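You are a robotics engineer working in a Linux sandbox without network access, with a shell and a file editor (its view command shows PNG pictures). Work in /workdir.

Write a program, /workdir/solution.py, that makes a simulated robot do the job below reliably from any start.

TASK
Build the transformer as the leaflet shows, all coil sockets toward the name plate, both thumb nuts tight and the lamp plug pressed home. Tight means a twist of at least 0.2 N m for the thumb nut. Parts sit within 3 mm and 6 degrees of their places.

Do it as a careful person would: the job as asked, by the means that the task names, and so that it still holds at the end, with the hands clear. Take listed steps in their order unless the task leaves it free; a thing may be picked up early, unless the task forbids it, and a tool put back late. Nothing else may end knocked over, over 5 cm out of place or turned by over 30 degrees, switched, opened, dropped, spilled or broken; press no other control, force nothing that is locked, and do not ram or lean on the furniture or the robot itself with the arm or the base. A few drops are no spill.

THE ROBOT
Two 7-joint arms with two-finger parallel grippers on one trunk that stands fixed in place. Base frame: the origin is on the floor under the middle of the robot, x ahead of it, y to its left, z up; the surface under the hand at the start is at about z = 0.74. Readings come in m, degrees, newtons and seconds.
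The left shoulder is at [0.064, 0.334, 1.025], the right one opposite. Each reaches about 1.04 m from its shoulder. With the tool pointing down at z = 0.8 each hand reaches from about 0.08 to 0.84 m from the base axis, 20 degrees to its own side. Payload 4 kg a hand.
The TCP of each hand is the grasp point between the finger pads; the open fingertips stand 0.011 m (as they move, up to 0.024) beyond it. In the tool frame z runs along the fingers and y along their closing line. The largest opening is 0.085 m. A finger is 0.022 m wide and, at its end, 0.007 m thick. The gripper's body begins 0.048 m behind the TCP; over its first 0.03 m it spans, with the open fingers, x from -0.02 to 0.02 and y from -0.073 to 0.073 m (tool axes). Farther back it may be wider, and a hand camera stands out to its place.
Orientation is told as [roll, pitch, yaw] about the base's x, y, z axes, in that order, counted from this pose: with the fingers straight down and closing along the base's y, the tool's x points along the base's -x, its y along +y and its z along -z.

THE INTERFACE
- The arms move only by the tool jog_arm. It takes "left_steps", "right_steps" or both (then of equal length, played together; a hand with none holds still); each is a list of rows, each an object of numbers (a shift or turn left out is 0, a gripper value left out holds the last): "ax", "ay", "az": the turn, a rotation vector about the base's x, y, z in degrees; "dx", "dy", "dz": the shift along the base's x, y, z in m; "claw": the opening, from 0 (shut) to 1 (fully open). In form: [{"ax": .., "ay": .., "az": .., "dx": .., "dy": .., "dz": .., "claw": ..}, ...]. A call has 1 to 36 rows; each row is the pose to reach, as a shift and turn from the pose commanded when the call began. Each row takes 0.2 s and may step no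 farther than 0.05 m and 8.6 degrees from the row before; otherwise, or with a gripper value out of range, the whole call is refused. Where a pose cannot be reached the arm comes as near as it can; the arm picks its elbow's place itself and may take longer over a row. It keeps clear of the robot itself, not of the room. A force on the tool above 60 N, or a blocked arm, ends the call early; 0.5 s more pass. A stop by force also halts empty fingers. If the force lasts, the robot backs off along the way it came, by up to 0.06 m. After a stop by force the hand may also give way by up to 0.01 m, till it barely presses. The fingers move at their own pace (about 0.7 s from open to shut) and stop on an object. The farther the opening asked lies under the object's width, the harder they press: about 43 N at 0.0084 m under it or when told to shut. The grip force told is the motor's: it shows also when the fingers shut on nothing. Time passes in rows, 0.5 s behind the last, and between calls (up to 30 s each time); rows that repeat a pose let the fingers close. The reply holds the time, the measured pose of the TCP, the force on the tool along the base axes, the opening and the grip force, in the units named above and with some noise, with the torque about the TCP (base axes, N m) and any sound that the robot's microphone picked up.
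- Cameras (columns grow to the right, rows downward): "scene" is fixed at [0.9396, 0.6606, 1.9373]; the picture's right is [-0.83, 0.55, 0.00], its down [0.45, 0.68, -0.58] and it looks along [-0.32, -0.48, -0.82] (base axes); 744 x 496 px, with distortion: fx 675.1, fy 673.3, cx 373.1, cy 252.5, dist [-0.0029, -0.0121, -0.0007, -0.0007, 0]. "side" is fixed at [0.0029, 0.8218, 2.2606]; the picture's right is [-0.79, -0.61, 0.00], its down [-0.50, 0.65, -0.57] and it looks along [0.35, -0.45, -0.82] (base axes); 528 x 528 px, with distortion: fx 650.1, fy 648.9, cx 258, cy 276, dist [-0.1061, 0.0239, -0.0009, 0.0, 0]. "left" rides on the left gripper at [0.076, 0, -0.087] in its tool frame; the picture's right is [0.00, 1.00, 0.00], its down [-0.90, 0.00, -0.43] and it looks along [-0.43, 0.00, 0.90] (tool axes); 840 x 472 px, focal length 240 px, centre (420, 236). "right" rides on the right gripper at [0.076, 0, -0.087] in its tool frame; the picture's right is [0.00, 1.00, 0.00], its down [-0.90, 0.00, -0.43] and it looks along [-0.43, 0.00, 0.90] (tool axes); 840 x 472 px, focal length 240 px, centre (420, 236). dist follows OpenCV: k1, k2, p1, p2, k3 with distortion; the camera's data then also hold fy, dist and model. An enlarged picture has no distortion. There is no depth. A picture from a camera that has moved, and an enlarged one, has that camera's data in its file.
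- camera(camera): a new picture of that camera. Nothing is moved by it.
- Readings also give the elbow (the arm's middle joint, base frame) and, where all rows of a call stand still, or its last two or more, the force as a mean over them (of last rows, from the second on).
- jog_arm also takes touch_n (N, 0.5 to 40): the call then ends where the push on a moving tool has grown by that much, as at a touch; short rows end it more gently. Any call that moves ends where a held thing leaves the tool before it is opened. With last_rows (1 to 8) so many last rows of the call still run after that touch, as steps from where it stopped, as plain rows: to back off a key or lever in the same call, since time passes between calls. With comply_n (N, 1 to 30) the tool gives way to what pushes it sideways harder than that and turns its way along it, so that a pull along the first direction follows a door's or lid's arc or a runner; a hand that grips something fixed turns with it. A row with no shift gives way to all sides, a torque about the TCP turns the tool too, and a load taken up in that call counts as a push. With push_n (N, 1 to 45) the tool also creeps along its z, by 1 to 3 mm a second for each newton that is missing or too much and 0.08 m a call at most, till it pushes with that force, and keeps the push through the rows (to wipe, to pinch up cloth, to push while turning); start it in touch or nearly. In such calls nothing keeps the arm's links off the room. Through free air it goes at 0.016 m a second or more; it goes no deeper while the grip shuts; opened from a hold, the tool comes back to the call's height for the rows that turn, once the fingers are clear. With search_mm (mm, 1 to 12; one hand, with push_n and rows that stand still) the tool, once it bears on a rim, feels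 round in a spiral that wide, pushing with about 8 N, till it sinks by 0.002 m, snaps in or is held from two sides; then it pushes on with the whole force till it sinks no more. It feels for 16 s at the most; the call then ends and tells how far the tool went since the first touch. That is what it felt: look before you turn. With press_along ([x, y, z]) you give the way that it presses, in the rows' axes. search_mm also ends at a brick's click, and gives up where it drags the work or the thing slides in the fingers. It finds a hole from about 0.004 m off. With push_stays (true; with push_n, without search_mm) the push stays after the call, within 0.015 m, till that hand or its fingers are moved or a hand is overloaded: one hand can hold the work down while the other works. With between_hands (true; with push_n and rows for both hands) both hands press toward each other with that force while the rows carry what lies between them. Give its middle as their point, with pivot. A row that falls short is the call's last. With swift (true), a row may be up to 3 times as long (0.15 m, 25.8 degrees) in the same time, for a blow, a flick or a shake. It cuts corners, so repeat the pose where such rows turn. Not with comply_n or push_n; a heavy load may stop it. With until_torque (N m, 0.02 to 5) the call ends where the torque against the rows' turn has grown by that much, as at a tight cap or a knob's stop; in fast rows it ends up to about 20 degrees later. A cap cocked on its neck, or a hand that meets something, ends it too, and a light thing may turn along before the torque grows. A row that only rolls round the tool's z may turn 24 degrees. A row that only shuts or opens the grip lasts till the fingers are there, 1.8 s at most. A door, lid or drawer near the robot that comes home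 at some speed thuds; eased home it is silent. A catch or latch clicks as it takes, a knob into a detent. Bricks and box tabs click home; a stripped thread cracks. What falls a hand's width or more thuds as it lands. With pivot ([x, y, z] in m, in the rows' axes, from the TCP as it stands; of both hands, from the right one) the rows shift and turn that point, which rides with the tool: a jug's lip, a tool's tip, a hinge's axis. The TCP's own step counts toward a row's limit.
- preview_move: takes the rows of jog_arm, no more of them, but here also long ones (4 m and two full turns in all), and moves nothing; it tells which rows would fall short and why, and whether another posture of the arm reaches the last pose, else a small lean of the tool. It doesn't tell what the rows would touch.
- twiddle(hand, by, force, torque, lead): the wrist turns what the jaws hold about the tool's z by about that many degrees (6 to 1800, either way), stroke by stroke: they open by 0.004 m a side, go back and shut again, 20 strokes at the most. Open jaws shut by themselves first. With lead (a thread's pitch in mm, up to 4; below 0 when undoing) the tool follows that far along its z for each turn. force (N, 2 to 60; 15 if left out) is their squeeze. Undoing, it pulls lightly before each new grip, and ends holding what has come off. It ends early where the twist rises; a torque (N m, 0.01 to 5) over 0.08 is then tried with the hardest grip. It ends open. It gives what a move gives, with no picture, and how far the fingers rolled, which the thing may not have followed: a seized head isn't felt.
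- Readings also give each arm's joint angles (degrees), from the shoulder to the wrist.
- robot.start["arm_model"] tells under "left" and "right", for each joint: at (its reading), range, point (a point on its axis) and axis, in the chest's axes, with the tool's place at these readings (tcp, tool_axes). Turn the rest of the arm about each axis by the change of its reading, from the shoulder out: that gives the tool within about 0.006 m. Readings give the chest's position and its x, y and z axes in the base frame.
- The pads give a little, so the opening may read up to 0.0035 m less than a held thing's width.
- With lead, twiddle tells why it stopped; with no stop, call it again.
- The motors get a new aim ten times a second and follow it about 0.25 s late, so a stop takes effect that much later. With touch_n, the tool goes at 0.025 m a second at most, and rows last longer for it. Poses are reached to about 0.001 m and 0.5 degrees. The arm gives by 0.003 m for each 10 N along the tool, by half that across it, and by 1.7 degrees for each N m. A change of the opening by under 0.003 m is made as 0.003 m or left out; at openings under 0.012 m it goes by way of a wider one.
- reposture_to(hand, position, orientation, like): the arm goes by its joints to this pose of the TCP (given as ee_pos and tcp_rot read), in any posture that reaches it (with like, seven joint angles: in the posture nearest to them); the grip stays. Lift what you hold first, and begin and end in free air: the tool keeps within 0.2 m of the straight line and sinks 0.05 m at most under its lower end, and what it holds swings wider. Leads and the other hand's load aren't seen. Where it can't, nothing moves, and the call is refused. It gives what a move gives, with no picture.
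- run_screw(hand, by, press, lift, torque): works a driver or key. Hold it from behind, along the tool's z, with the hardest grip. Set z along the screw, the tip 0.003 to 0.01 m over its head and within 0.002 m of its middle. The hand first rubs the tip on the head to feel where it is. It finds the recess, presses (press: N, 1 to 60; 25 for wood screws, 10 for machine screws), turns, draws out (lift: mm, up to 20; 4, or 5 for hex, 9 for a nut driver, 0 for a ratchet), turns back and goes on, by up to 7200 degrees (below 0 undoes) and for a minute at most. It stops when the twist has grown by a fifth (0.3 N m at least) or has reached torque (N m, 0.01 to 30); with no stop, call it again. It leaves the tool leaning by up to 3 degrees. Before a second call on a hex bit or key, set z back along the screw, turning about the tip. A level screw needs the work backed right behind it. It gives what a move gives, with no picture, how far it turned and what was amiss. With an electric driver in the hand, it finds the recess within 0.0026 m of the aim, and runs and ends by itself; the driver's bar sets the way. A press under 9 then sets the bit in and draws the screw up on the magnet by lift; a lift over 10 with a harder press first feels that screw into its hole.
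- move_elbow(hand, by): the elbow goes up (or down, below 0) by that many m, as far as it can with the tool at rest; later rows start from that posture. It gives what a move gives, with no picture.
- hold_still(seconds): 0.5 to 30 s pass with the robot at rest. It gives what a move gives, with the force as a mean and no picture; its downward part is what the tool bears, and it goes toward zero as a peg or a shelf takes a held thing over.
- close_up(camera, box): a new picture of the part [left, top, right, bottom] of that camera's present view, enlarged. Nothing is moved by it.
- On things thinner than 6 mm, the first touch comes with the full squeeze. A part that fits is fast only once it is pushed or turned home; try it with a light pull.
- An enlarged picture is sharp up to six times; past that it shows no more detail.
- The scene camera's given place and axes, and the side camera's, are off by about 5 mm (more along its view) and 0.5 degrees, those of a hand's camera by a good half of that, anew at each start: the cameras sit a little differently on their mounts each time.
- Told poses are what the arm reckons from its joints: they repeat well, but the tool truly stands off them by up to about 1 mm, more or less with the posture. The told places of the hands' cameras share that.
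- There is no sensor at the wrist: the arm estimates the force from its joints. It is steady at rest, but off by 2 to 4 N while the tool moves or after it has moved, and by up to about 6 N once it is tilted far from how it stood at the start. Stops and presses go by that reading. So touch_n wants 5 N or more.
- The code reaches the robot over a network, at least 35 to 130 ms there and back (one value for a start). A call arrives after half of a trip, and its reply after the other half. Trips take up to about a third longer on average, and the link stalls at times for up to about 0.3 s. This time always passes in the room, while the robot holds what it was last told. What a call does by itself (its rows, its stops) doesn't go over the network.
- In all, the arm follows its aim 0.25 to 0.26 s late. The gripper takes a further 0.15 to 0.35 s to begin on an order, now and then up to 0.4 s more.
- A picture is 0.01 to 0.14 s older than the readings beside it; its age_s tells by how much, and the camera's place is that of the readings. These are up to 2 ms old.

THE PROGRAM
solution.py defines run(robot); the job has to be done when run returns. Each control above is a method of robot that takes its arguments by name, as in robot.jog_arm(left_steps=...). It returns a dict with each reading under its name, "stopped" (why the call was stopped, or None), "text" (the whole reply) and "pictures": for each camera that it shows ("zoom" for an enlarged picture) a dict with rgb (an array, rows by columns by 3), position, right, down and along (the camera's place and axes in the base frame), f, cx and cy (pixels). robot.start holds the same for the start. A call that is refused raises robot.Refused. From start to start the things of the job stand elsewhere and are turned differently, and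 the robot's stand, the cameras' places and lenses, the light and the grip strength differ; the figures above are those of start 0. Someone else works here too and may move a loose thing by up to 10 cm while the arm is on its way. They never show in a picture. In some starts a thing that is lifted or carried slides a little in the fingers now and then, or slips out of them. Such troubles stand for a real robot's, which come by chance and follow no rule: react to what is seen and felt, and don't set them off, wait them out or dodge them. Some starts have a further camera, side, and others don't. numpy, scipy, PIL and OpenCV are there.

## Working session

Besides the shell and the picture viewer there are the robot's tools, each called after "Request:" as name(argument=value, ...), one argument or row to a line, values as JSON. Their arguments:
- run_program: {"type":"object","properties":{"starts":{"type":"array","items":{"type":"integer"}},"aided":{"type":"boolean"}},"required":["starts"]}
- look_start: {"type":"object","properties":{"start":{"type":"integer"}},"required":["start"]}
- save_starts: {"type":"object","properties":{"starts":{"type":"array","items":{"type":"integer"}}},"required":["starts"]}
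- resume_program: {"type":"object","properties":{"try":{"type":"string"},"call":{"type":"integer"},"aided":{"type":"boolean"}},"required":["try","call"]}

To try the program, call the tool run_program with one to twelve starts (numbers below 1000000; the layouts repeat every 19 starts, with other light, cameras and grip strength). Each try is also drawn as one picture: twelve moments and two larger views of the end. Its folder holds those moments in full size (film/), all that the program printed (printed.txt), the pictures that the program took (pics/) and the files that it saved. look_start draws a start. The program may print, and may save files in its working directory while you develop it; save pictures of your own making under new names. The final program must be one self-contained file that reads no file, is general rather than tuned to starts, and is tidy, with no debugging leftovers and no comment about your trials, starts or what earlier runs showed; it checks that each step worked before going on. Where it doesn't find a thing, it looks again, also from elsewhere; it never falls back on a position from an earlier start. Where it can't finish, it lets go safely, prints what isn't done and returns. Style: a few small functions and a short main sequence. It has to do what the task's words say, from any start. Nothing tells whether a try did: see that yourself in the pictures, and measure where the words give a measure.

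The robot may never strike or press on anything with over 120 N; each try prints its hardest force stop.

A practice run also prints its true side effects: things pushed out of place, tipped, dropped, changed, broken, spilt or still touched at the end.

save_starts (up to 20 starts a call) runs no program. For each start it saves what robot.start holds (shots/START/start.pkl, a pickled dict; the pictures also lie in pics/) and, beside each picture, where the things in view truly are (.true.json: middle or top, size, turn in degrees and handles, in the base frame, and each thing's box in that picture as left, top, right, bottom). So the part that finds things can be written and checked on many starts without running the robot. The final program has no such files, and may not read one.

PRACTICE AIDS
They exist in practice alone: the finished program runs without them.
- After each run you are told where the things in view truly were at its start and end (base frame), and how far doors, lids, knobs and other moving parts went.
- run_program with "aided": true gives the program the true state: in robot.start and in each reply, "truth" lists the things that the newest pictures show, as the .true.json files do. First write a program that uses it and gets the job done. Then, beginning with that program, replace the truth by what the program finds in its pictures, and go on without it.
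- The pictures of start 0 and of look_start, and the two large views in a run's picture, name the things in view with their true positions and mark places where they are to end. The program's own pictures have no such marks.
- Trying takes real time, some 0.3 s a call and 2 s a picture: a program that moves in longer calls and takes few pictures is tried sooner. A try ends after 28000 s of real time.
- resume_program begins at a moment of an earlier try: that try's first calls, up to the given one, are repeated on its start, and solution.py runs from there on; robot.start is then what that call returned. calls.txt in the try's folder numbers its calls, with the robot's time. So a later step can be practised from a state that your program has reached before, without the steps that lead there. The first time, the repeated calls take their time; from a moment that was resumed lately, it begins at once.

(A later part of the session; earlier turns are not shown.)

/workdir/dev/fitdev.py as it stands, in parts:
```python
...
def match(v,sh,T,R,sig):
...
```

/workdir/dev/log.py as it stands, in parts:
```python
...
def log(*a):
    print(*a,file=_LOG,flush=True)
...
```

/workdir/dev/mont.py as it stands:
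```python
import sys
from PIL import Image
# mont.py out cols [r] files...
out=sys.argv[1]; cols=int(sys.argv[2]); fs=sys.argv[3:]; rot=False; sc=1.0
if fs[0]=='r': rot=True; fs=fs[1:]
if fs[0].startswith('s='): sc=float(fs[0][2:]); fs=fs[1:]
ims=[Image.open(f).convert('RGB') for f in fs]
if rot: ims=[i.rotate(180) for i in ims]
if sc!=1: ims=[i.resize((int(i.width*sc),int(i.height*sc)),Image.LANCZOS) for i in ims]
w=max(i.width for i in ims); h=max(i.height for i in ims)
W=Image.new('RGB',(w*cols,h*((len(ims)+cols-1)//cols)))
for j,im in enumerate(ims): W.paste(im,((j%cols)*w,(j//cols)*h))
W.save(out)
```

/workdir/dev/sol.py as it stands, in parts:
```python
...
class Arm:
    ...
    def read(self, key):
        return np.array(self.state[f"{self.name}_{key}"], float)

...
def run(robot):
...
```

Request:
run_program(
  starts=[56,57,58,59,60,61,62,63,64,65,66,67],
  aided=true,
)

```text
start 56: the program ran to its end; ended at 904 s after 421 calls; force stops 0; side effects: none; picture: runs/023_start56/film.png
truly, at the start (base frame, m): horseshoe core middle [0.669, 0.197, 0.776], turned -129.0 degrees; red coil middle [0.628, 0.3, 0.764], turned 36.0 degrees; green coil middle [0.63, -0.209, 0.752], turned -125.0 degrees; yellow coil middle [0.483, -0.011, 0.752], turned -9.0 degrees; iron yoke middle [0.499, 0.117, 0.75], turned -71.0 degrees; clamp bar middle [0.752, 0.03, 0.745], turned 104.0 degrees; thumb nut middle [0.436, 0.281, 0.747], turned -60.0 degrees; thumb nut middle [0.434, -0.211, 0.747], turned -25.0 degrees; lamp plug middle [0.496, -0.136, 0.749], turned -131.0 degrees; lamp holder middle [0.69, -0.29, 0.75], turned -90.0 degrees
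truly, at the end (base frame, m): horseshoe core middle [0.635, -0.01, 0.788], turned 90.0 degrees; red coil middle [0.631, 0.024, 0.796], turned -90.0 degrees; green coil middle [0.631, -0.094, 0.764], turned -85.0 degrees; yellow coil middle [0.483, -0.011, 0.752], turned -9.0 degrees; iron yoke middle [0.499, 0.117, 0.75], turned -71.0 degrees; clamp bar middle [0.752, 0.03, 0.745], turned 104.0 degrees; thumb nut middle [0.436, 0.281, 0.747], turned -60.0 degrees; thumb nut middle [0.434, -0.211, 0.747], turned -25.0 degrees; lamp plug middle [0.496, -0.136, 0.749], turned -131.0 degrees; blue resistor middle [0.537, 0.607, 0.765], turned -90.0 degrees; white link plug middle [0.599, 0.607, 0.765], turned -90.0 degrees
core: dev drop
core: the core isn't seen in its place
core: the core isn't seen in its place
core: the core isn't seen in the fingers
core: the core isn't seen in its place
core: the core isn't seen in its place
green coil: dev drop
green coil: the green coil isn't seen in its place
green coil: the green coil isn't seen in its place
green coil: the green coil isn't seen in its place
green coil: the green coil isn't seen in its place
green coil: the green coil isn't seen in its place
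green coil: the green coil isn't seen in its place
the green coil can't be built in; not done: green coil, yellow coil, yoke, clamp bar, left nut, right nut, lamp plug

start 57: the program ran to its end; ended at 772 s after 356 calls; force stops 0; side effects: none; picture: runs/023_start57/film.png
truly, at the start (base frame, m): horseshoe core middle [0.739, 0.244, 0.776], turned -174.0 degrees; red coil middle [0.715, 0.155, 0.764], turned 140.0 degrees; green coil middle [0.755, 0.05, 0.752], turned 74.0 degrees; yellow coil middle [0.597, -0.187, 0.752], turned 168.0 degrees; iron yoke middle [0.522, 0.334, 0.75], turned 81.0 degrees; clamp bar middle [0.448, 0.048, 0.745], turned -152.0 degrees; thumb nut middle [0.613, 0.269, 0.747], turned -151.0 degrees; thumb nut middle [0.608, -0.269, 0.747], turned 101.0 degrees; lamp plug middle [0.437, -0.133, 0.749], turned -129.0 degrees; lamp holder middle [0.69, -0.29, 0.75], turned -90.0 degrees
truly, at the end (base frame, m): horseshoe core middle [0.635, -0.01, 0.788], turned 90.0 degrees; red coil middle [0.631, 0.025, 0.796], turned -90.0 degrees; green coil middle [0.631, -0.044, 0.784], turned -90.0 degrees; yellow coil middle [0.621, -0.045, 0.808], turned -90.0 degrees; iron yoke middle [0.64, -0.015, 0.834], turned -91.0 degrees; clamp bar middle [0.448, 0.048, 0.745], turned -152.0 degrees; thumb nut middle [0.613, 0.269, 0.747], turned -151.0 degrees; thumb nut middle [0.608, -0.269, 0.747], turned 101.0 degrees; lamp plug middle [0.437, -0.133, 0.749], turned -129.0 degrees; blue resistor middle [0.537, 0.607, 0.765], turned -90.0 degrees; white link plug middle [0.599, 0.607, 0.765], turned -90.0 degrees
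yellow coil: dev drop
yoke: dev drop
yoke: the yoke isn't seen in its place
yoke: the yoke isn't seen in its place
yoke: the yoke isn't seen in its place
yoke: the yoke isn't seen in its place
yoke: the yoke isn't seen in its place
yoke: the yoke isn't seen in its place
the yoke can't be built in; not done: yoke, clamp bar, left nut, right nut, lamp plug

start 58: the program ran to its end; ended at 835 s after 361 calls; force stops 0; side effects: none; picture: runs/023_start58/film.png
truly, at the start (base frame, m): horseshoe core middle [0.771, 0.247, 0.776], turned -102.0 degrees; red coil middle [0.734, -0.102, 0.764], turned 105.0 degrees; green coil middle [0.666, -0.332, 0.752], turned -83.0 degrees; yellow coil middle [0.555, -0.223, 0.752], turned -178.0 degrees; iron yoke middle [0.57, 0.213, 0.75], turned -70.0 degrees; clamp bar middle [0.419, 0.047, 0.745], turned 42.0 degrees; thumb nut middle [0.73, 0.414, 0.747], turned -146.0 degrees; thumb nut middle [0.771, 0.071, 0.747], turned -164.0 degrees; lamp plug middle [0.66, -0.101, 0.749], turned 27.0 degrees; lamp holder middle [0.69, -0.24, 0.75], turned -90.0 degrees
truly, at the end (base frame, m): horseshoe core middle [0.635, 0.04, 0.788], turned 90.0 degrees; red coil middle [0.631, 0.076, 0.796], turned -90.0 degrees; green coil middle [0.632, 0.005, 0.784], turned -90.0 degrees; yellow coil middle [0.621, 0.006, 0.808], turned -90.0 degrees; iron yoke middle [0.633, 0.051, 0.834], turned -87.0 degrees; clamp bar middle [0.419, 0.047, 0.745], turned 42.0 degrees; thumb nut middle [0.73, 0.414, 0.747], turned -146.0 degrees; thumb nut middle [0.771, 0.071, 0.747], turned -164.0 degrees; lamp plug middle [0.672, -0.11, 0.749], turned 14.0 degrees; blue resistor middle [0.537, 0.657, 0.765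], turned -90.0 degrees
red coil: the red coil isn't where it was
red coil: the left hand didn't get through: stopped in row 9 (left hand): the held thing left the tool; the commanded pose is now the measured one
yoke: dev drop
yoke: the yoke isn't seen in its place
yoke: the yoke isn't seen in its place
yoke: the yoke isn't seen in its place
yoke: the yoke isn't seen in its place
yoke: the yoke isn't seen in its place
yoke: the yoke isn't seen in its place
the yoke can't be built in; not done: yoke, clamp bar, left nut, right nut, lamp plug

start 59: the program ran to its end; ended at 658 s after 332 calls; force stops 0; side effects: none; picture: runs/023_start59/film.png
truly, at the start (base frame, m): horseshoe core middle [0.611, 0.287, 0.776], turned -110.0 degrees; red coil middle [0.761, 0.161, 0.764], turned -90.0 degrees; green coil middle [0.364, -0.095, 0.752], turned 73.0 degrees; yellow coil middle [0.558, -0.379, 0.752], turned 26.0 degrees; iron yoke middle [0.717, -0.173, 0.75], turned -136.0 degrees; clamp bar middle [0.483, 0.069, 0.745], turned 37.0 degrees; thumb nut middle [0.543, 0.175, 0.747], turned 176.0 degrees; thumb nut middle [0.526, -0.288, 0.747], turned 155.0 degrees; lamp plug middle [0.371, -0.244, 0.749], turned -58.0 degrees
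truly, at the end (base frame, m): horseshoe core middle [0.419, 0.008, 0.757], turned -90.0 degrees; red coil middle [0.761, 0.161, 0.764], turned -90.0 degrees; green coil middle [0.364, -0.095, 0.752], turned 73.0 degrees; yellow coil middle [0.558, -0.379, 0.752], turned 26.0 degrees; iron yoke middle [0.717, -0.173, 0.75], turned -136.0 degrees; clamp bar middle [0.452, 0.085, 0.745], turned 39.0 degrees; thumb nut middle [0.543, 0.175, 0.747], turned 176.0 degrees; thumb nut middle [0.526, -0.288, 0.747], turned 155.0 degrees; lamp plug middle [0.371, -0.244, 0.749], turned -58.0 degrees; blue resistor middle [0.487, 0.507, 0.765], turned -90.0 degrees; white link plug middle [0.549, 0.507, 0.765], turned -90.0 degrees; parts holder middle [0.58, 0.54, 0.75], turned -90.0 degrees; black transistor middle [0.611, 0.509, 0.765], turned -90.0 degrees
core: dev drop
core: the fingers met something on the way to the core
core: the core isn't where it was
core: the fingers met something on the way to the core
core: the fingers met something on the way to the core
core: the fingers met something on the way to the core
core: the fingers met something on the way to the core
the core can't be built in; not done: core, red coil, green coil, yellow coil, yoke, clamp bar, left nut, right nut, lamp plug

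start 60: the program ran to its end; ended at 779 s after 334 calls; force stops 0; side effects: none; picture: runs/023_start60/film.png
truly, at the start (base frame, m): horseshoe core middle [0.671, -0.087, 0.776], turned -94.0 degrees; red coil middle [0.549, 0.117, 0.764], turned 151.0 degrees; green coil middle [0.554, -0.244, 0.752], turned -156.0 degrees; yellow coil middle [0.437, -0.186, 0.752], turned 104.0 degrees; iron yoke middle [0.629, 0.293, 0.75], turned 34.0 degrees; clamp bar middle [0.373, 0.118, 0.745], turned -31.0 degrees; thumb nut middle [0.727, 0.103, 0.747], turned 115.0 degrees; thumb nut middle [0.462, -0.076, 0.747], turned -100.0 degrees; lamp plug middle [0.624, -0.471, 0.749], turned -176.0 degrees; lamp holder middle [0.64, -0.34, 0.75], turned -90.0 degrees
truly, at the end (base frame, m): horseshoe core middle [0.585, -0.059, 0.788], turned -90.0 degrees; red coil middle [0.581, -0.024, 0.796], turned -90.0 degrees; green coil middle [0.581, -0.095, 0.784], turned -91.0 degrees; yellow coil middle [0.571, -0.095, 0.808], turned -90.0 degrees; iron yoke middle [0.586, -0.06, 0.834], turned -90.0 degrees; clamp bar middle [0.446, -0.024, 0.757], turned -147.0 degrees; thumb nut middle [0.727, 0.103, 0.747], turned 115.0 degrees; thumb nut middle [0.462, -0.116, 0.747], turned -68.0 degrees; lamp plug middle [0.624, -0.471, 0.749], turned -176.0 degrees; blue resistor middle [0.487, 0.557, 0.765], turned -90.0 degrees; white link plug middle [0.549, 0.557, 0.765], turned -90.0 degrees; black transistor middle [0.611, 0.559, 0.765], turned -90.0 degrees; parts holder middle [0.58, 0.59, 0.75], turned -90.0 degrees
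red coil: the right hand didn't get through: stopped in row 8 (right hand): the held thing left the tool; the commanded pose is now the measured one
clamp bar: dev drop
clamp bar: the clamp bar isn't seen in its place
clamp bar: the clamp bar isn't seen in its place
clamp bar: the clamp bar isn't seen in its place
clamp bar: the clamp bar isn't seen in its place
clamp bar: the clamp bar isn't seen in its place
clamp bar: the clamp bar isn't seen in its place
the clamp bar can't be built in; not done: clamp bar, left nut, right nut, lamp plug

start 61: the program ran to its end; ended at 1628 s after 681 calls; force stops 0; side effects: tf core was dropped, not set down; tf red was dropped, not set down; tf green was dropped, not set down; picture: runs/023_start61/film.png
truly, at the start (base frame, m): horseshoe core middle [0.606, 0.326, 0.776], turned 36.0 degrees; red coil middle [0.631, 0.429, 0.764], turned 10.0 degrees; green coil middle [0.533, 0.215, 0.752], turned -1.0 degrees; yellow coil middle [0.487, -0.087, 0.752], turned -106.0 degrees; iron yoke middle [0.775, 0.228, 0.75], turned -9.0 degrees; clamp bar middle [0.761, -0.027, 0.745], turned 111.0 degrees; thumb nut middle [0.496, 0.312, 0.747], turned 50.0 degrees; thumb nut middle [0.468, -0.184, 0.747], turned -11.0 degrees; lamp plug middle [0.544, -0.307, 0.749], turned -110.0 degrees; blue resistor middle [0.537, 0.657, 0.765], turned -90.0 degrees; white link plug middle [0.599, 0.657, 0.765], turned -90.0 degrees; black transistor middle [0.661, 0.659, 0.765], turned -90.0 degrees; parts holder middle [0.63, 0.69, 0.75], turned -90.0 degrees; lamp holder middle [0.69, -0.24, 0.75], turned -90.0 degrees
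truly, at the end (base frame, m): horseshoe core middle [0.635, 0.04, 0.788], turned -90.0 degrees; red coil middle [0.632, 0.074, 0.796], turned -89.0 degrees; green coil middle [0.631, 0.005, 0.784], turned -90.0 degrees; yellow coil middle [0.621, 0.005, 0.808], turned -90.0 degrees; iron yoke middle [0.636, 0.04, 0.834], turned -90.0 degrees; clamp bar middle [0.714, -0.009, 0.745], turned 76.0 degrees; thumb nut middle [0.496, 0.312, 0.747], turned 50.0 degrees; thumb nut middle [0.468, -0.184, 0.747], turned -11.0 degrees; lamp plug middle [0.544, -0.307, 0.749], turned -110.0 degrees; blue resistor middle [0.537, 0.657, 0.765], turned -90.0 degrees
core: dev drop
red coil: dev drop
green coil: dev drop
green coil: the green coil isn't in the fingers
green coil: the green coil isn't in the fingers
green coil: the green coil isn't where it was
green coil: the green coil isn't where it was
yellow coil: dev drop
clamp bar: dev drop
clamp bar: the clamp bar can't be taken as it lies
clamp bar: the clamp bar can't be taken as it lies
clamp bar: the clamp bar can't be taken as it lies
clamp bar: the clamp bar can't be taken as it lies
clamp bar: the clamp bar can't be taken as it lies
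clamp bar: the clamp bar can't be taken as it lies
the clamp bar can't be built in; not done: clamp bar, left nut, right nut, lamp plug

start 62: the program ran to its end; ended at 720 s after 309 calls; force stops 0; side effects: none; picture: runs/023_start62/film.png
truly, at the start (base frame, m): horseshoe core middle [0.428, 0.032, 0.776], turned 42.0 degrees; red coil middle [0.702, 0.048, 0.764], turned -72.0 degrees; green coil middle [0.592, -0.174, 0.752], turned -119.0 degrees; yellow coil middle [0.539, -0.289, 0.752], turned 132.0 degrees; iron yoke middle [0.389, 0.234, 0.75], turned 98.0 degrees; clamp bar middle [0.414, -0.164, 0.745], turned -3.0 degrees; thumb nut middle [0.604, 0.277, 0.747], turned -105.0 degrees; thumb nut middle [0.432, -0.102, 0.747], turned 30.0 degrees; lamp plug middle [0.728, -0.159, 0.749], turned -152.0 degrees; lamp holder middle [0.64, -0.29, 0.75], turned -90.0 degrees
truly, at the end (base frame, m): horseshoe core middle [0.585, -0.01, 0.788], turned 90.0 degrees; red coil middle [0.582, 0.026, 0.796], turned -90.0 degrees; green coil middle [0.575, -0.019, 0.796], turned 92.0 degrees; yellow coil middle [0.539, -0.289, 0.752], turned 132.0 degrees; iron yoke middle [0.389, 0.234, 0.75], turned 98.0 degrees; clamp bar middle [0.414, -0.164, 0.745], turned -3.0 degrees; thumb nut middle [0.604, 0.277, 0.747], turned -105.0 degrees; thumb nut middle [0.432, -0.102, 0.747], turned 30.0 degrees; lamp plug middle [0.728, -0.159, 0.749], turned -152.0 degrees; blue resistor middle [0.487, 0.607, 0.765], turned -90.0 degrees; white link plug middle [0.549, 0.607, 0.765], turned -90.0 degrees; black transistor middle [0.611, 0.609, 0.765], turned -90.0 degrees; parts holder middle [0.58, 0.64, 0.75], turned -90.0 degrees
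core: dev drop
red coil: dev drop
green coil: dev drop
green coil: the green coil isn't seen in its place
green coil: the green coil isn't seen in its place
green coil: the green coil isn't seen in its place
green coil: the green coil isn't seen in its place
green coil: the green coil isn't seen in its place
green coil: the green coil isn't seen in its place
the green coil can't be built in; not done: green coil, yellow coil, yoke, clamp bar, left nut, right nut, lamp plug

start 63: the program ran to its end; ended at 1538 s after 533 calls; force stops 0; side effects: none; picture: runs/023_start63/film.png
truly, at the start (base frame, m): horseshoe core middle [0.671, 0.362, 0.776], turned -125.0 degrees; red coil middle [0.652, 0.184, 0.764], turned 30.0 degrees; green coil middle [0.728, -0.146, 0.752], turned -86.0 degrees; yellow coil middle [0.629, -0.447, 0.752], turned -63.0 degrees; iron yoke middle [0.463, 0.085, 0.75], turned -5.0 degrees; clamp bar middle [0.435, -0.009, 0.745], turned 21.0 degrees; thumb nut middle [0.503, 0.148, 0.747], turned 154.0 degrees; thumb nut middle [0.67, -0.251, 0.747], turned 106.0 degrees; lamp plug middle [0.508, -0.165, 0.749], turned -180.0 degrees; lamp holder middle [0.69, -0.34, 0.75], turned -90.0 degrees
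truly, at the end (base frame, m): horseshoe core middle [0.635, -0.06, 0.788], turned 90.0 degrees; red coil middle [0.631, -0.024, 0.796], turned -90.0 degrees; green coil middle [0.632, -0.096, 0.784], turned -90.0 degrees; yellow coil middle [0.622, -0.096, 0.808], turned -90.0 degrees; iron yoke middle [0.635, -0.059, 0.834], turned 91.0 degrees; clamp bar middle [0.636, -0.06, 0.849], turned 90.0 degrees; thumb nut middle [0.635, 0.022, 0.861], turned -22.0 degrees; thumb nut middle [0.635, -0.142, 0.861], turned 127.0 degrees; lamp plug middle [0.596, -0.096, 0.831], turned 90.0 degrees; blue resistor middle [0.537, 0.557, 0.765], turned -90.0 degrees; white link plug middle [0.599, 0.557, 0.765], turned -90.0 degrees
red coil: dev drop
left nut: dev drop
right nut: dev drop
lamp plug: dev drop

start 64: the program ran to its end; ended at 1239 s after 395 calls; force stops 0; side effects: none; picture: runs/023_start64/film.png
truly, at the start (base frame, m): horseshoe core middle [0.661, 0.301, 0.776], turned -121.0 degrees; red coil middle [0.521, 0.237, 0.764], turned -96.0 degrees; green coil middle [0.7, 0.053, 0.752], turned 51.0 degrees; yellow coil middle [0.791, -0.299, 0.752], turned -170.0 degrees; iron yoke middle [0.743, 0.245, 0.75], turned 83.0 degrees; clamp bar middle [0.375, 0.007, 0.745], turned -175.0 degrees; thumb nut middle [0.54, 0.314, 0.747], turned 117.0 degrees; thumb nut middle [0.543, -0.137, 0.747], turned -29.0 degrees; lamp plug middle [0.552, -0.304, 0.749], turned 170.0 degrees; lamp holder middle [0.64, -0.24, 0.75], turned -90.0 degrees
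truly, at the end (base frame, m): horseshoe core middle [0.585, 0.04, 0.788], turned 90.0 degrees; red coil middle [0.581, 0.075, 0.796], turned -90.0 degrees; green coil middle [0.582, 0.005, 0.784], turned -90.0 degrees; yellow coil middle [0.572, 0.004, 0.808], turned -90.0 degrees; iron yoke middle [0.585, 0.039, 0.834], turned 90.0 degrees; clamp bar middle [0.585, 0.04, 0.849], turned 90.0 degrees; thumb nut middle [0.585, 0.122, 0.861], turned -17.0 degrees; thumb nut middle [0.585, -0.042, 0.861], turned -56.0 degrees; lamp plug middle [0.546, 0.004, 0.831], turned 90.0 degrees; blue resistor middle [0.487, 0.657, 0.765], turned -90.0 degrees; white link plug middle [0.549, 0.657, 0.765], turned -90.0 degrees
yoke: the left hand didn't get through: stopped in row 10 (left hand): the held thing left the tool; the commanded pose is now the measured one
left nut: dev drop
lamp plug: dev drop

start 65: the program ran to its end; ended at 1663 s after 660 calls; force stops 0; side effects: none; picture: runs/023_start65/film.png
truly, at the start (base frame, m): horseshoe core middle [0.731, 0.134, 0.776], turned 96.0 degrees; red coil middle [0.614, 0.331, 0.764], turned 4.0 degrees; green coil middle [0.761, -0.243, 0.752], turned 61.0 degrees; yellow coil middle [0.643, -0.336, 0.752], turned -105.0 degrees; iron yoke middle [0.546, 0.23, 0.75], turned -52.0 degrees; clamp bar middle [0.445, 0.098, 0.745], turned -19.0 degrees; thumb nut middle [0.805, 0.116, 0.747], turned -115.0 degrees; thumb nut middle [0.756, -0.028, 0.747], turned 165.0 degrees; lamp plug middle [0.563, -0.126, 0.749], turned -35.0 degrees
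truly, at the end (base frame, m): horseshoe core middle [0.635, 0.04, 0.788], turned 90.0 degrees; red coil middle [0.631, 0.075, 0.796], turned -90.0 degrees; green coil middle [0.631, 0.005, 0.784], turned -90.0 degrees; yellow coil middle [0.621, 0.006, 0.808], turned -90.0 degrees; iron yoke middle [0.635, 0.04, 0.834], turned 90.0 degrees; clamp bar middle [0.636, 0.04, 0.849], turned -90.0 degrees; thumb nut middle [0.635, 0.122, 0.861], turned 57.0 degrees; thumb nut middle [0.181, 0.017, 0.053], turned -44.0 degrees; lamp plug middle [0.563, -0.126, 0.749], turned -35.0 degrees; blue resistor middle [0.537, 0.657, 0.765], turned -90.0 degrees
core: the core isn't in the fingers
core: dev drop
core: the core isn't seen in the fingers
core: the core isn't seen in the fingers
yellow coil: dev drop
yoke: the yoke isn't in the fingers
left nut: dev drop
right nut: the right nut isn't seen in its place
right nut: the right nut isn't seen in its place
right nut: the right nut isn't seen in its place
right nut: the right nut isn't seen in its place
right nut: the right nut isn't seen in its place
right nut: the right nut isn't seen in its place
right nut: the right nut isn't seen in its place
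the right nut can't be built in; not done: right nut, lamp plug

start 66: the program ran to its end; ended at 1257 s after 542 calls; force stops 0; side effects: none; picture: runs/023_start66/film.png
truly, at the start (base frame, m): horseshoe core middle [0.665, 0.311, 0.776], turned -147.0 degrees; red coil middle [0.489, 0.075, 0.764], turned -103.0 degrees; green coil middle [0.569, -0.201, 0.752], turned -4.0 degrees; yellow coil middle [0.629, -0.408, 0.752], turned 38.0 degrees; iron yoke middle [0.57, 0.256, 0.75], turned -122.0 degrees; clamp bar middle [0.427, -0.136, 0.745], turned -179.0 degrees; thumb nut middle [0.367, 0.165, 0.747], turned -87.0 degrees; thumb nut middle [0.713, -0.401, 0.747], turned 40.0 degrees; lamp plug middle [0.447, -0.227, 0.749], turned -81.0 degrees; lamp holder middle [0.69, -0.29, 0.75], turned -90.0 degrees
truly, at the end (base frame, m): horseshoe core middle [0.635, -0.009, 0.788], turned 90.0 degrees; red coil middle [0.631, 0.026, 0.796], turned -90.0 degrees; green coil middle [0.631, -0.044, 0.784], turned -90.0 degrees; yellow coil middle [0.622, -0.045, 0.808], turned -90.0 degrees; iron yoke middle [0.628, 0.023, 0.834], turned 103.0 degrees; clamp bar middle [0.427, -0.136, 0.745], turned -179.0 degrees; thumb nut middle [0.367, 0.165, 0.747], turned -87.0 degrees; thumb nut middle [0.713, -0.401, 0.747], turned 40.0 degrees; lamp plug middle [0.447, -0.227, 0.749], turned -81.0 degrees; blue resistor middle [0.537, 0.607, 0.765], turned -90.0 degrees; white link plug middle [0.599, 0.607, 0.765], turned -90.0 degrees
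green coil: dev drop
green coil: the green coil isn't in the fingers
green coil: the green coil isn't in the fingers
green coil: the green coil isn't in the fingers
green coil: the green coil isn't in the fingers
yoke: dev drop
yoke: the yoke isn't seen in its place
yoke: the yoke isn't seen in its place
yoke: the yoke isn't seen in its place
yoke: the yoke isn't seen in its place
yoke: the yoke isn't seen in its place
yoke: the yoke isn't seen in its place
the yoke can't be built in; not done: yoke, clamp bar, left nut, right nut, lamp plug

start 67: the program ran to its end; ended at 1429 s after 474 calls; force stops 0; side effects: none; picture: runs/023_start67/film.png
truly, at the start (base frame, m): horseshoe core middle [0.73, 0.314, 0.776], turned -16.0 degrees; red coil middle [0.46, 0.318, 0.764], turned 30.0 degrees; green coil middle [0.44, -0.309, 0.752], turned 156.0 degrees; yellow coil middle [0.747, -0.096, 0.752], turned 161.0 degrees; iron yoke middle [0.65, 0.133, 0.75], turned 149.0 degrees; clamp bar middle [0.414, -0.092, 0.745], turned -32.0 degrees; thumb nut middle [0.447, 0.148, 0.747], turned -23.0 degrees; thumb nut middle [0.623, -0.137, 0.747], turned 129.0 degrees; lamp plug middle [0.689, -0.204, 0.749], turned 122.0 degrees; lamp holder middle [0.64, -0.29, 0.75], turned -90.0 degrees
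truly, at the end (base frame, m): horseshoe core middle [0.585, -0.01, 0.788], turned -90.0 degrees; red coil middle [0.582, 0.025, 0.796], turned -90.0 degrees; green coil middle [0.581, -0.045, 0.784], turned -90.0 degrees; yellow coil middle [0.571, -0.045, 0.808], turned -90.0 degrees; iron yoke middle [0.585, -0.011, 0.834], turned 90.0 degrees; clamp bar middle [0.585, -0.01, 0.849], turned 90.0 degrees; thumb nut middle [0.585, -0.092, 0.861], turned -65.0 degrees; thumb nut middle [0.585, 0.072, 0.861], turned -111.0 degrees; lamp plug middle [0.521, -0.046, 0.765], turned 90.0 degrees; blue resistor middle [0.487, 0.607, 0.765], turned -90.0 degrees; white link plug middle [0.549, 0.607, 0.765], turned -90.0 degrees; black transistor middle [0.611, 0.609, 0.765], turned -90.0 degrees; parts holder middle [0.58, 0.64, 0.75], turned -90.0 degrees
green coil: dev drop
lamp plug: dev drop
lamp plug: the lamp plug isn't seen in its place
lamp plug: the lamp plug isn't seen in its place
lamp plug: the lamp plug isn't seen in its place
lamp plug: the lamp plug isn't seen in its place
lamp plug: the lamp plug isn't seen in its place
lamp plug: the lamp plug isn't seen in its place
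the lamp plug can't be built in; not done: lamp plug
```

```bash
cd /workdir/runs && python3 - <<'EOF'
import glob,re,subprocess
fs=[]
for s in (56,58,66,59,60,61,62,67):
    d=f'023_start{s}'; L=open(d+'/log.txt').read().split('\n')
    looks=[(int(m[1]),int(m[2])) for l in L if (m:=re.match(r'  #(\d+) look \w+ f=(\d+)',l))]
    z=[n for n,f in looks if f>260]; w=[n for n,f in looks if f<=260]
    n=z[-1] if s not in(60,) else w[-4]
    fs.append(f'{d}/v{n:03d}.png')
subprocess.run(['python3','../dev/mont.py','/tmp/m.png','3','s=0.7']+fs)
EOF
for s in 56 57 58 59 60 61 62 63 64 65 66 67; do echo "-- $s"; awk '/^DROP/{print; f=1; n=$2; next} f&&/^>>/{f=0} f&&/truth/{print}' 023_start$s/log.txt | cut -c1-130 | sed "s/'foot_top_z': //; s/       truth//" | awk '/^DROP/{if(l)print l; print; l=""; next} {l=$0} END{print l}' | paste - - | cut -c1-170; done
```

```text
-- 56
DROP core at [ 28. 167. 101.]	 horseshoe core (644, 200, 750) -146.0 (90, 20, 72) {'tilt': 90, [0.74, 0.76]}
DROP green coil at [ -4. -51. 182.]	 green coil (631, -94, 764) -85.0 (48, 55, 24) {'tilt': 0, [0.752, 0.776]}
-- 57
DROP yellow coil at [-24. -95. 176.]	 yellow coil (580, -186, 752) 99.0 (48, 76, 24) {'tilt': 180, [0.74, 0.764]}
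DROP yoke at [  0.  -0. 143.]	 iron yoke (640, -15, 834) -91.0 (90, 20, 20) {'tilt': 0, [0.824, 0.844]}
-- 58
DROP yoke at [ -0.  -3. 165.]	 iron yoke (633, 51, 834) -87.0 (90, 20, 20) {'tilt': 0, [0.824, 0.844]}
-- 59
DROP core at [  6.  91. 191.]	 clamp bar (452, 85, 745) 39.0 (190, 22, 10) {'tilt': 0, [0.74, 0.75]}
-- 60
DROP clamp bar at [ -0.  -1. 183.]	 thumb nut (462, -116, 747) -68.0 (26, 26, 14) {'tilt': 0, [0.74, 0.754]}
-- 61
DROP core at [ -4.  34. 191.]	 horseshoe core (449, 9, 750) -52.0 (90, 20, 72) {'tilt': 90, [0.74, 0.76]}
DROP red coil at [ -4.  35. 151.]	 red coil (632, 75, 796) -89.0 (48, 55, 48) {'tilt': 0, [0.772, 0.82]}
DROP green coil at [-42.  46. 168.]	 green coil (440, 268, 764) 156.0 (48, 55, 24) {'tilt': 90, [0.74, 0.788]}
DROP yellow coil at [-117. -106.   84.]	 yellow coil (502, -79, 752) -112.0 (48, 76, 24) {'tilt': 0, [0.74, 0.764]}
DROP clamp bar at [ 62. -38. 163.]	 clamp bar (714, -9, 745) 76.0 (190, 22, 10) {'tilt': 180, [0.74, 0.75]}
-- 62
DROP core at [-0.  0. 97.]	 horseshoe core (481, 26, 757) 65.0 (90, 20, 72) {'tilt': 97, [0.74, 0.773]}
DROP red coil at [ 41.  43. 195.]	 transformer leaflet (882, -60, 873) -91.0 (420, 193, 265) {'tilt': 0, [0.74, 1.005]}
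DROP green coil at [ -4. -34. 138.]	 green coil (575, -19, 796) 92.0 (48, 55, 24) {'tilt': 90, [0.772, 0.82]}
-- 63
DROP red coil at [ 10. 170. 130.]	 red coil (645, 119, 764) -4.0 (48, 55, 48) {'tilt': 0, [0.74, 0.788]}
DROP left nut at [ -0.  82. 182.]	DROP right nut at [  4. -94. 186.]
 transformer leaflet (886, -166, 873) -88.0 (420, 193, 265) {'tilt': 0, [0.74, 1.005]}	DROP lamp plug at [-117.  -80.   92.]
 lamp plug (520, -90, 749) 172.0 (38, 18, 51) {'tilt': 90, [0.74, 0.758]}	
-- 64
DROP left nut at [  0.  82. 185.]	 thumb nut (568, 168, 753) 53.0 (26, 26, 14) {'tilt': 90, [0.735, 0.771]}
DROP lamp plug at [-79. -70. 153.]	 lamp plug (345, 66, 749) -61.0 (38, 18, 51) {'tilt': 90, [0.74, 0.758]}
-- 65
DROP core at [ 31.  30. 189.]	 transformer leaflet (957, -58, 873) -91.0 (420, 193, 265) {'tilt': 0, [0.74, 1.005]}
DROP yellow coil at [-14. -34. 132.]	 clamp bar (444, 98, 745) -18.0 (190, 22, 10) {'tilt': 0, [0.74, 0.75]}
DROP left nut at [  0.  82. 185.]	 thumb nut (181, 17, 53) -44.0 (26, 26, 14) {'tilt': 180, [0.046, 0.06]}
-- 66
DROP green coil at [ -4. -35. 160.]	DROP yoke at [ -0.  -0. 185.]
 iron yoke (628, 23, 834) 103.0 (90, 20, 20) {'tilt': 0, [0.824, 0.844]}	
-- 67
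DROP green coil at [-31. -84. 182.]	 green coil (530, -161, 767) 142.0 (48, 55, 24) {'tilt': 90, [0.74, 0.795]}
DROP lamp plug at [-86. -35. 150.]	 lamp plug (521, -46, 765) 90.0 (38, 18, 51) {'tilt': 18, [0.738, 0.792]}
```

View /tmp/m.png

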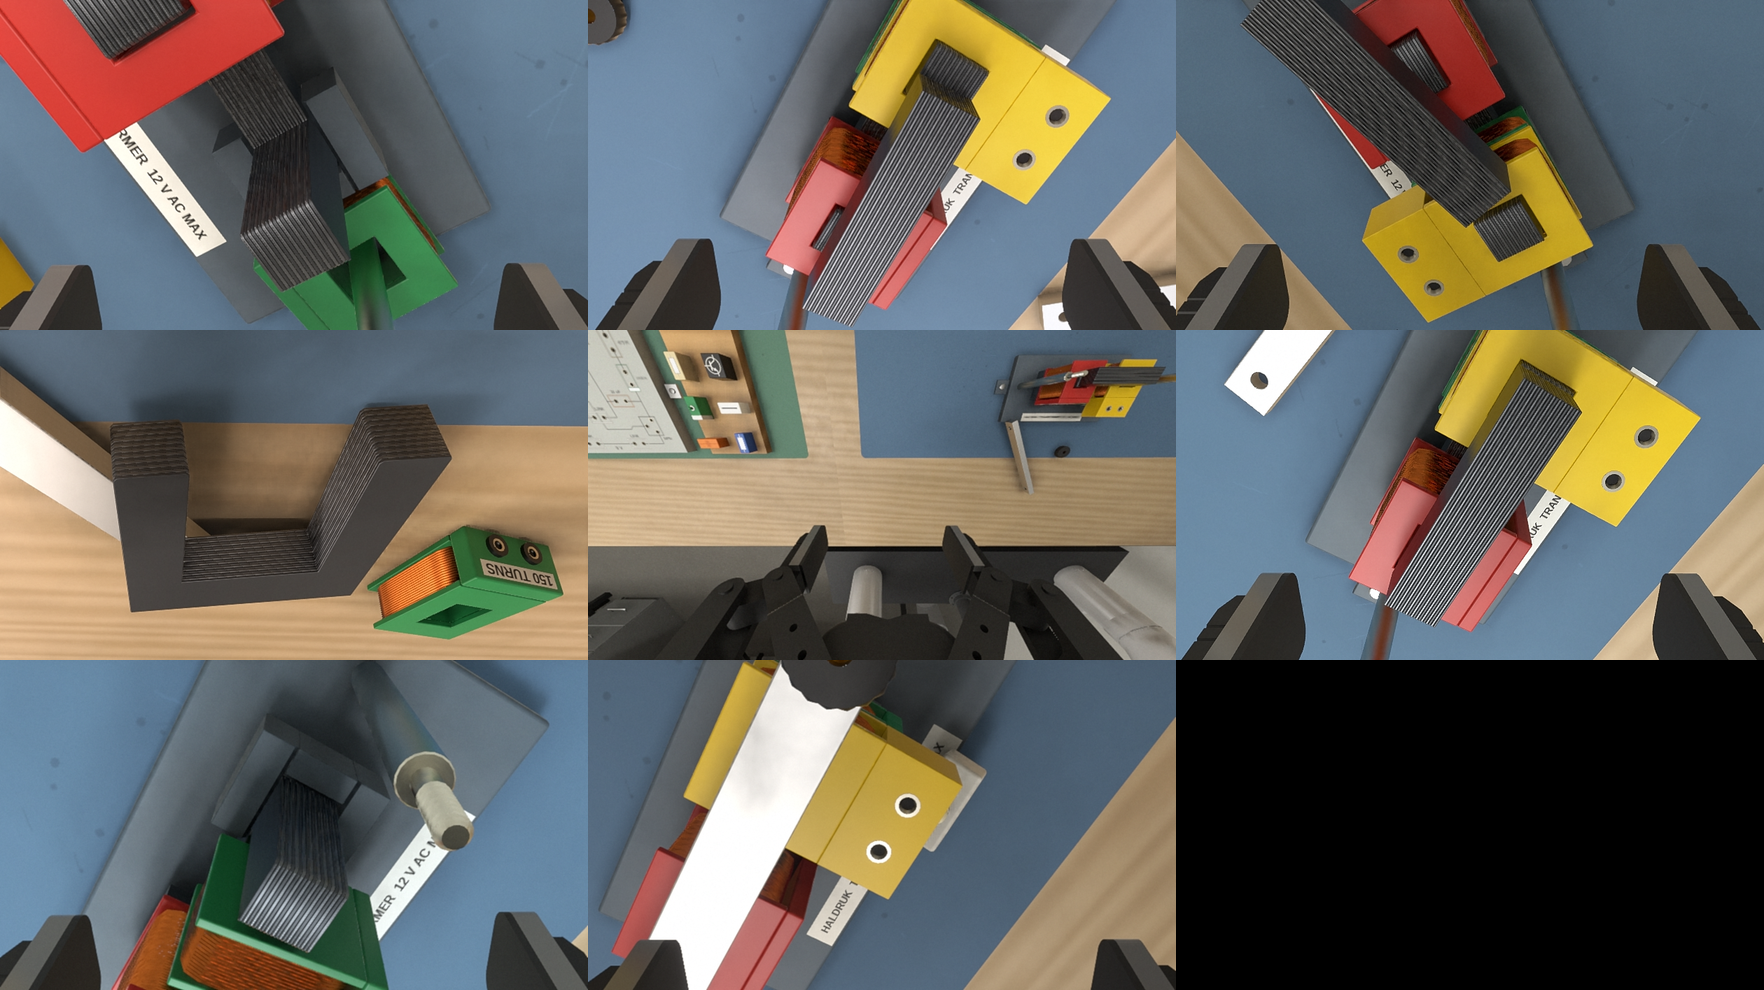

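```bash
cd /workdir/runs && cat > ../dev/story.sh <<'EOF'
#!/bin/bash
# story.sh dir from-pattern n
awk -v p="$2" '$0~p{f=1} f' /workdir/runs/$1/log.txt | grep -E "^DROP|^>>|best |plan |touch_n|push_n|truth ($4)|in seat|^built|^==" | sed -E "s/ q\[[^]]*\]//; s/ M\[[^]]*\]//; s/; the commanded.*//; s/ +/ /g; s/\[ /[/g; s/ d=\[.*//; s/'foot_top_z': //; s/\([0-9, ]+\) \{/{/; s/ stopped in.*/ STOP/; s/ L[-0-9.]+//" | cut -c1-170 | head -$3
EOF
chmod +x ../dev/story.sh; ../dev/story.sh 023_start59 DROP 24 horses; echo; ../dev/story.sh 023_start66 DROP 34 green
```

```text
DROP core at [6. 91. 191.]
 truth horseshoe core (485, 114, 757) -63.0 {'tilt': 101, [0.74, 0.774]}
>> core: dev drop
 best CORE of 8 #7 q=0.19 e=-79/-152 [452.5 100.5 750.4] [-4.63 89.99 20.47]
 best CORE of 8 #7 q=0.68 e=587/317 [454. 98.8 763.9] [-179.21 78.98 -152.38]
== core
 plan core at [454. 98.8 763.9] [-179.21 78.98 -152.38]: left w20 [483.6 153. 767.7] [0. -45. -153.15] -> [571.8 -74.1 801.2] [0.02 55.96 -179.85] 0.0s
 best CORE of 4 #0 q=0.60 e=122/-14 [453.7 98.5 763.6] [-179.24 79.01 -152.34]
 plan core at [453.7 98.5 763.6] [-179.24 79.01 -152.34]: left w20 [483.2 152.7 767.4] [0. -45. -153.08] -> [571.8 -74.1 801.2] [0.02 55.93 -179.86] 0.0s
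 #95 t190.7 l jog_14 {'touch_n': 10} -> [484.3 152.8 773.6] [0.9 -45.2 -154.1] F[2.2 -1.5 1.4] g38.1/0.0 STOP
>> core: the fingers met something on the way to the core
 best CORE of 8 #7 q=0.24 e=-4/-147 [454.6 98.8 750.3] [-53.7 89.99 -26.8 ]
 best CORE of 8 #7 q=0.70 e=566/331 [454.2 98.8 763.5] [-179.14 79.14 -152.32]
== core
 plan core at [454.2 98.8 763.5] [-179.14 79.14 -152.32]: left w20 [505.1 85.3 776.4] [0. -0. -153.17] -> [415.9 -24.1 770. ] [-0.16 10.86 180. ] 2.6s
 best CORE of 4 #0 q=0.60 e=153/10 [454.4 98.8 763.4] [-179.14 79.12 -152.25]
 plan core at [454.4 98.8 763.4] [-179.14 79.12 -152.25]: left w20 [505.3 85.3 776.3] [0. 0. -153.09] -> [415.9 -24.1 770. ] [-0.16 10.88 -180. ] 0.9s
 #139 t288.0 l jog_14 {'touch_n': 10} -> [505.2 85.1 777. ] [-0.1 -0.1 -153.1] F[0.3 -0.2 -0.6] g27.9/0.1 
 truth horseshoe core (486, 114, 757) -63.0 {'tilt': 101, [0.74, 0.774]}
 best CORE of 1 #0 q=0.56 e=96/-999 [-449.7 117.5 763.2] [-179.58 79.28 0.33]
 best CORE of 7 #1 q=0.56 e=97/63 [-449.7 117.5 763. ] [-179.77 79.28 0.11]
 best CORE of 7 #1 q=0.55 e=100/58 [-449.9 117.5 763.2] [-179.22 79.46 0.68]
 truth horseshoe core (486, 114, 792) -63.0 {'tilt': 101, [0.775, 0.809]}
 truth horseshoe core (415, 10, 783) -90.0 {'tilt': 91, [0.772, 0.794]}

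DROP green coil at [-4. -35. 160.]
>> green coil: dev drop
 best GREEN of 24 #20 q=0.69 e=602/567 [460.7 -74.8 763.9] [179.98 -0.04 148.49]
 best GREEN of 24 #20 q=0.70 e=607/569 [460.8 -74.8 763.8] [179.89 -0.42 148.49]
== green coil
 plan green coil at [460.7 -74.8 763.9] [179.98 -0.04 148.49]: right w55 [466.9 -71.4 763. ] [0. -30. -121.51] -> [497.9 -2.6 770.2] [0. 59.98 134.96] 3.2s
 best GREEN of 4 #0 q=0.86 e=113/74 [460.2 -75.2 763.4] [179.99 -0.04 148.31]
 plan green coil at [460.2 -75.2 763.4] [179.99 -0.04 148.31]: right w55 [466.3 -71.8 763. ] [0. -30. -121.69] -> [497.6 -2.3 770.2] [0. 59.99 134.96] 1.2s
 #126 t310.1 r jog_14 {'touch_n': 10} -> [466.2 -71.6 763.4] [0.4 -30. -122. ] F[-1.3 1.7 -1. ] g73.3/0.0 
 truth green coil (463, -77, 752) -122.0 {'tilt': 180, [0.74, 0.764]}
 best GREEN of 1 #0 q=0.72 e=109/-999 [-178.5 430.3 763.5] [179.83 0.08 -90.05]
 best GREEN of 7 #0 q=0.77 e=110/29 [-178.6 430.3 763.8] [179.67 0.08 -89.99]
 best GREEN of 7 #0 q=0.82 e=115/41 [-177.9 430.4 763.5] [-179.96 -0.01 -90.2 ]
 truth green coil (462, -76, 787) -122.0 {'tilt': 180, [0.775, 0.799]}
 truth green coil (483, -39, 800) -170.0 {'tilt': 137, [0.774, 0.825]}
 truth green coil (503, -13, 800) 142.0 {'tilt': 94, [0.775, 0.825]}
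 truth green coil (505, -11, 797) -112.0 {'tilt': 90, [0.773, 0.821]}
 truth green coil (505, -9, 764) 137.0 {'tilt': 90, [0.74, 0.788]}
 #133 t324.9 r jog_14 {'touch_n': 10} -> [497.5 -1.3 770.4] [0. 59.9 135. ] F[-0.6 1.8 -1.8] g54.8/36.9 
 truth green coil (505, -9, 764) -134.0 {'tilt': 90, [0.74, 0.788]}
 plan green coil at [499.8 0.5 764.1] [90. 0. 45.]: right w55 [510.5 -19.9 769.9] [16. 60. -45.] -> [505.8 -4.4 762.6] [-0. -30. -90.] 1.8s
 best GREEN of 4 #0 q=0.87 e=170/88 [499.3 1.6 763.9] [90.05 0.01 45.46]
 plan green coil at [499.3 1.6 763.9] [90.05 0.01 45.46]: right w55 [510.2 -18.7 769.8] [16. 60. -44.54] -> [505.8 -4.3 762.6] [-0. -30.05 -89.99] 1.3s
 #150 t360.7 r jog_14 {'touch_n': 10} -> [510.8 -18.4 769.5] [15.4 60. -45.2] F[5.2 -2.2 1.1] g73.3/0.0 
 truth green coil (504, -9, 764) -3.0 {'tilt': 89, [0.74, 0.789]}
>> green coil: the green coil isn't in the fingers
 truth green coil (504, -9, 764) -136.0 {'tilt': 90, [0.74, 0.788]}
 best GREEN of 24 #6 q=0.28 e=19/-14 [509.2 -0.4 764. ] [90. -0.01 26.68]
 best GREEN of 24 #13 q=0.27 e=-2/-3 [496.1 -0.4 757.2] [-25.22 86.59 -87.13]
== green coil
 plan green coil at [509.2 -0.4 764. ] [90. -0.01 26.68]: right w55 [515.1 -19.9 778. ] [0. -30. 116.68] -> [495.9 -0.5 760.2] [-0. 60. 134.99] 0.3s
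 best GREEN of 4 #0 q=0.80 e=170/93 [498.2 2.8 763.8] [90. -0.04 43.67]
 plan green coil at [498.2 2.8 763.8] [90. -0.04 43.67]: right w55 [509.9 -17. 769.8] [8. 60. -46.33] -> [505.8 -4.4 762.6] [-0. -30. -90.04] 0.3s
 best GREEN of 4 #0 q=0.82 e=114/60 [498.4 2.3 763.9] [90.06 -0.04 43.89]
```

```bash
cd /workdir/runs && ../dev/story.sh 023_start56 DROP 30 horses; echo; ../dev/story.sh 023_start65 DROP 22 horses; echo;  ../dev/story.sh 023_start61 "DROP green" 24 green
```

```text
DROP core at [28. 167. 101.]
 truth horseshoe core (644, 200, 750) -146.0 {'tilt': 90, [0.74, 0.76]}
>> core: dev drop
== core
 best CORE of 5 #4 q=0.19 e=-94/-125 [636. -10.5 774. ] [0.35 0.25 -0.07]
>> core: the core isn't seen in its place
== core
 best CORE of 5 #4 q=0.22 e=-62/-151 [637.8 -8.3 771.6] [0.68 -0.9 0.07]
>> core: the core isn't seen in its place
 best CORE of 8 #7 q=0.70 e=607/328 [665. 171. 749.9] [70.76 89.94 -165.37]
 best CORE of 8 #7 q=0.71 e=595/323 [665. 171. 749.8] [51.68 89.77 175.55]
== core
 plan core at [665. 171. 749.9] [70.76 89.94 -165.37]: left w20 [667.3 230.5 766. ] [0. -30. -56.13] -> [399. 34.6 787.6] [0. 59.98 -135.06] 0.7s
 best CORE of 4 #0 q=0.64 e=118/66 [665.2 170.8 749.9] [57.73 89.9 -178.41]
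 plan core at [665.2 170.8 749.9] [57.73 89.9 -178.41]: left w20 [667.5 230.3 766. ] [-0. -30. -56.14] -> [399. 34.6 787.6] [0. 59.95 -135.08] 0.4s
 #126 t278.4 l jog_14 {'touch_n': 10} -> [667.8 229.8 765.3] [-0.1 -29.7 -56.1] F[0.1 -0.5 0.3] g38.0/0.0 
 best CORE of 1 #0 q=0.28 e=-4/-999 [227.7 648.2 749.6] [52.84 89.86 -127.23]
 best CORE of 7 #0 q=0.29 e=-4/-58 [227.7 648.1 749.6] [67.21 89.81 -112.85]
 best CORE of 7 #0 q=0.29 e=-3/-61 [227.5 648.2 749.6] [49.3 89.78 -130.77]
>> core: the core isn't seen in the fingers
== core
 best CORE of 5 #4 q=0.19 e=-97/-123 [636. -8.7 774.4] [-0.38 0.35 0.24]
>> core: the core isn't seen in its place
== core
 best CORE of 5 #4 q=0.20 e=-75/-111 [637.7 -8.4 772.4] [-0.49 -0.59 0.46]
>> core: the core isn't seen in its place
 best CORE of 8 #7 q=0.70 e=600/321 [665.1 171.4 749.8] [87.28 89.95 -148.86]
 best CORE of 8 #7 q=0.71 e=601/327 [665.1 171.4 749.8] [67.64 89.81 -168.49]
== core
 plan core at [665.1 171.4 749.8] [87.28 89.95 -148.86]: left w20 [609.3 191.8 766. ] [0. -30. -56.14] -> [349.5 84.1 787.6] [0. 60. -135.05] 0.4s

DROP core at [31. 30. 189.]
 truth horseshoe core (796, -2, 750) 149.0 {'tilt': 90, [0.74, 0.76]}
>> core: dev drop
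 best CORE of 8 #7 q=0.70 e=488/268 [777.3 -32.3 750.1] [27.13 89.96 85.59]
 best CORE of 8 #7 q=0.72 e=499/283 [777.3 -32.2 750. ] [23.49 89.63 81.95]
== core
 plan core at [777.3 -32.3 750.1] [27.13 89.96 85.59]: left w20 [768.6 29.2 769.2] [16. -30. -121.54] -> [426.4 -29.1 787.6] [0. 59.97 -135.02] 0.3s
 best CORE of 4 #0 q=0.60 e=144/84 [776.8 -33.8 749.1] [27.72 89.93 86.31]
 plan core at [776.8 -33.8 749.1] [27.72 89.93 86.31]: left w20 [768. 27.6 769.2] [16. -30. -121.41] -> [425.7 -29.8 787.6] [0. 59.94 -135.03] 0.9s
 #121 t276.7 l jog_14 {'touch_n': 10} -> [768.3 28.1 769.8] [15.9 -30.1 -121.4] F[2.6 0.6 0.9] g38.4/0.1 
 truth horseshoe core (799, 2, 756) 156.0 {'tilt': 90, [0.74, 0.773]}
 best CORE of 1 #0 q=0.29 e=32/-999 [-280.9 733.7 757.9] [-92.68 77.04 87.1 ]
 best CORE of 7 #1 q=0.30 e=54/43 [-281. 733.8 753.3] [-91.93 76.93 87.76]
 best CORE of 7 #2 q=0.34 e=62/46 [-281. 734.1 752.6] [-88.42 76.97 91.18]
>> core: the core isn't seen in the fingers
 truth horseshoe core (800, 2, 750) 157.0 {'tilt': 90, [0.74, 0.76]}
 best CORE of 8 #7 q=0.64 e=456/230 [785.7 -31.5 749.6] [-3.62 89.94 63.07]
 best CORE of 8 #7 q=0.65 e=447/239 [785.7 -31.5 749.4] [1.93 89.65 68.66]
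== core
 plan core at [785.7 -31.5 749.6] [-3.62 89.94 63.07]: left w20 [768.4 28.1 769.2] [16. -30. -113.31] -> [426. -29.5 787.6] [-0. 59.94 -135. ] 0.8s
 best CORE of 4 #0 q=0.60 e=126/81 [785.4 -32.1 749. ] [7.65 89.91 74.34]
 plan core at [785.4 -32.1 749. ] [7.65 89.91 74.34]: left w20 [768.1 27.4 769.2] [16. -30. -113.31] -> [425.7 -29.9 787.6] [0. 59.92 -135.01] 0.3s

DROP green coil at [-42. 46. 168.]
 truth green coil (440, 268, 764) 156.0 {'tilt': 90, [0.74, 0.788]}
>> green coil: dev drop
 best GREEN of 24 #15 q=0.36 e=118/70 [428.6 254.1 762.5] [-174.62 89.98 -121.67]
 best GREEN of 24 #13 q=0.39 e=124/111 [446.7 277.3 757.4] [-5.16 80.41 -132. ]
== green coil
 plan green coil at [428.6 254.1 762.5] [-174.62 89.98 -121.67]: left w48 [441.1 270.7 777.6] [0. -30. -127.06] -> [496. 31.4 759.5] [0. 60.02 -135. ] 0.3s
 best GREEN of 4 #0 q=0.54 e=72/49 [436.4 254.2 762.8] [162.52 89.99 -132.79]
 plan green coil at [436.4 254.2 762.8] [162.52 89.99 -132.79]: left w48 [445.3 272.9 777.9] [0. -30. -115.31] -> [496. 31.4 759.5] [-0. 60.01 -135. ] 0.2s
 #206 t479.9 l jog_14 {'touch_n': 10} -> [445.2 272.6 777.6] [0. -30. -115.3] F[-0.8 0.3 0.9] g66.0/0.0 
 truth green coil (443, 266, 764) -5.0 {'tilt': 90, [0.74, 0.788]}
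>> green coil: the green coil isn't in the fingers
 truth green coil (443, 266, 764) 155.0 {'tilt': 90, [0.74, 0.788]}
 best GREEN of 24 #15 q=0.32 e=67/44 [427. 252.8 762.9] [-153.73 89.96 -107.88]
 best GREEN of 24 #15 q=0.41 e=190/84 [430.9 252.5 756.1] [-75.8 89.33 -23.78]
== green coil
 plan green coil at [430.9 252.5 756.1] [-75.8 89.33 -23.78]: left w48 [443.7 268.9 771.2] [0. -30. -127.98] -> [496.1 31.3 759.5] [-0. 59.84 -134.36] 0.3s
 best GREEN of 4 #0 q=0.61 e=81/47 [439.6 252.6 763. ] [-75.55 89.36 -10.36]
 plan green coil at [439.6 252.6 763. ] [-75.55 89.36 -10.36]: left w48 [448.3 271.4 778.2] [0. -30. -114.82] -> [496.1 31.3 759.5] [-0. 59.84 -134.39] 0.3s
 #248 t587.7 l jog_14 {'touch_n': 10} -> [448.3 271. 777.5] [-0.1 -29.8 -114.5] F[1.6 -0.6 1.9] g66.0/0.1 
 truth green coil (446, 264, 764) -8.0 {'tilt': 90, [0.74, 0.788]}
>> green coil: the green coil isn't in the fingers
 truth green coil (446, 264, 764) 156.0 {'tilt': 90, [0.74, 0.788]}
 best GREEN of 24 #15 q=0.34 e=75/58 [433. 250.1 762.7] [-102.83 89.99 -55.02]
```

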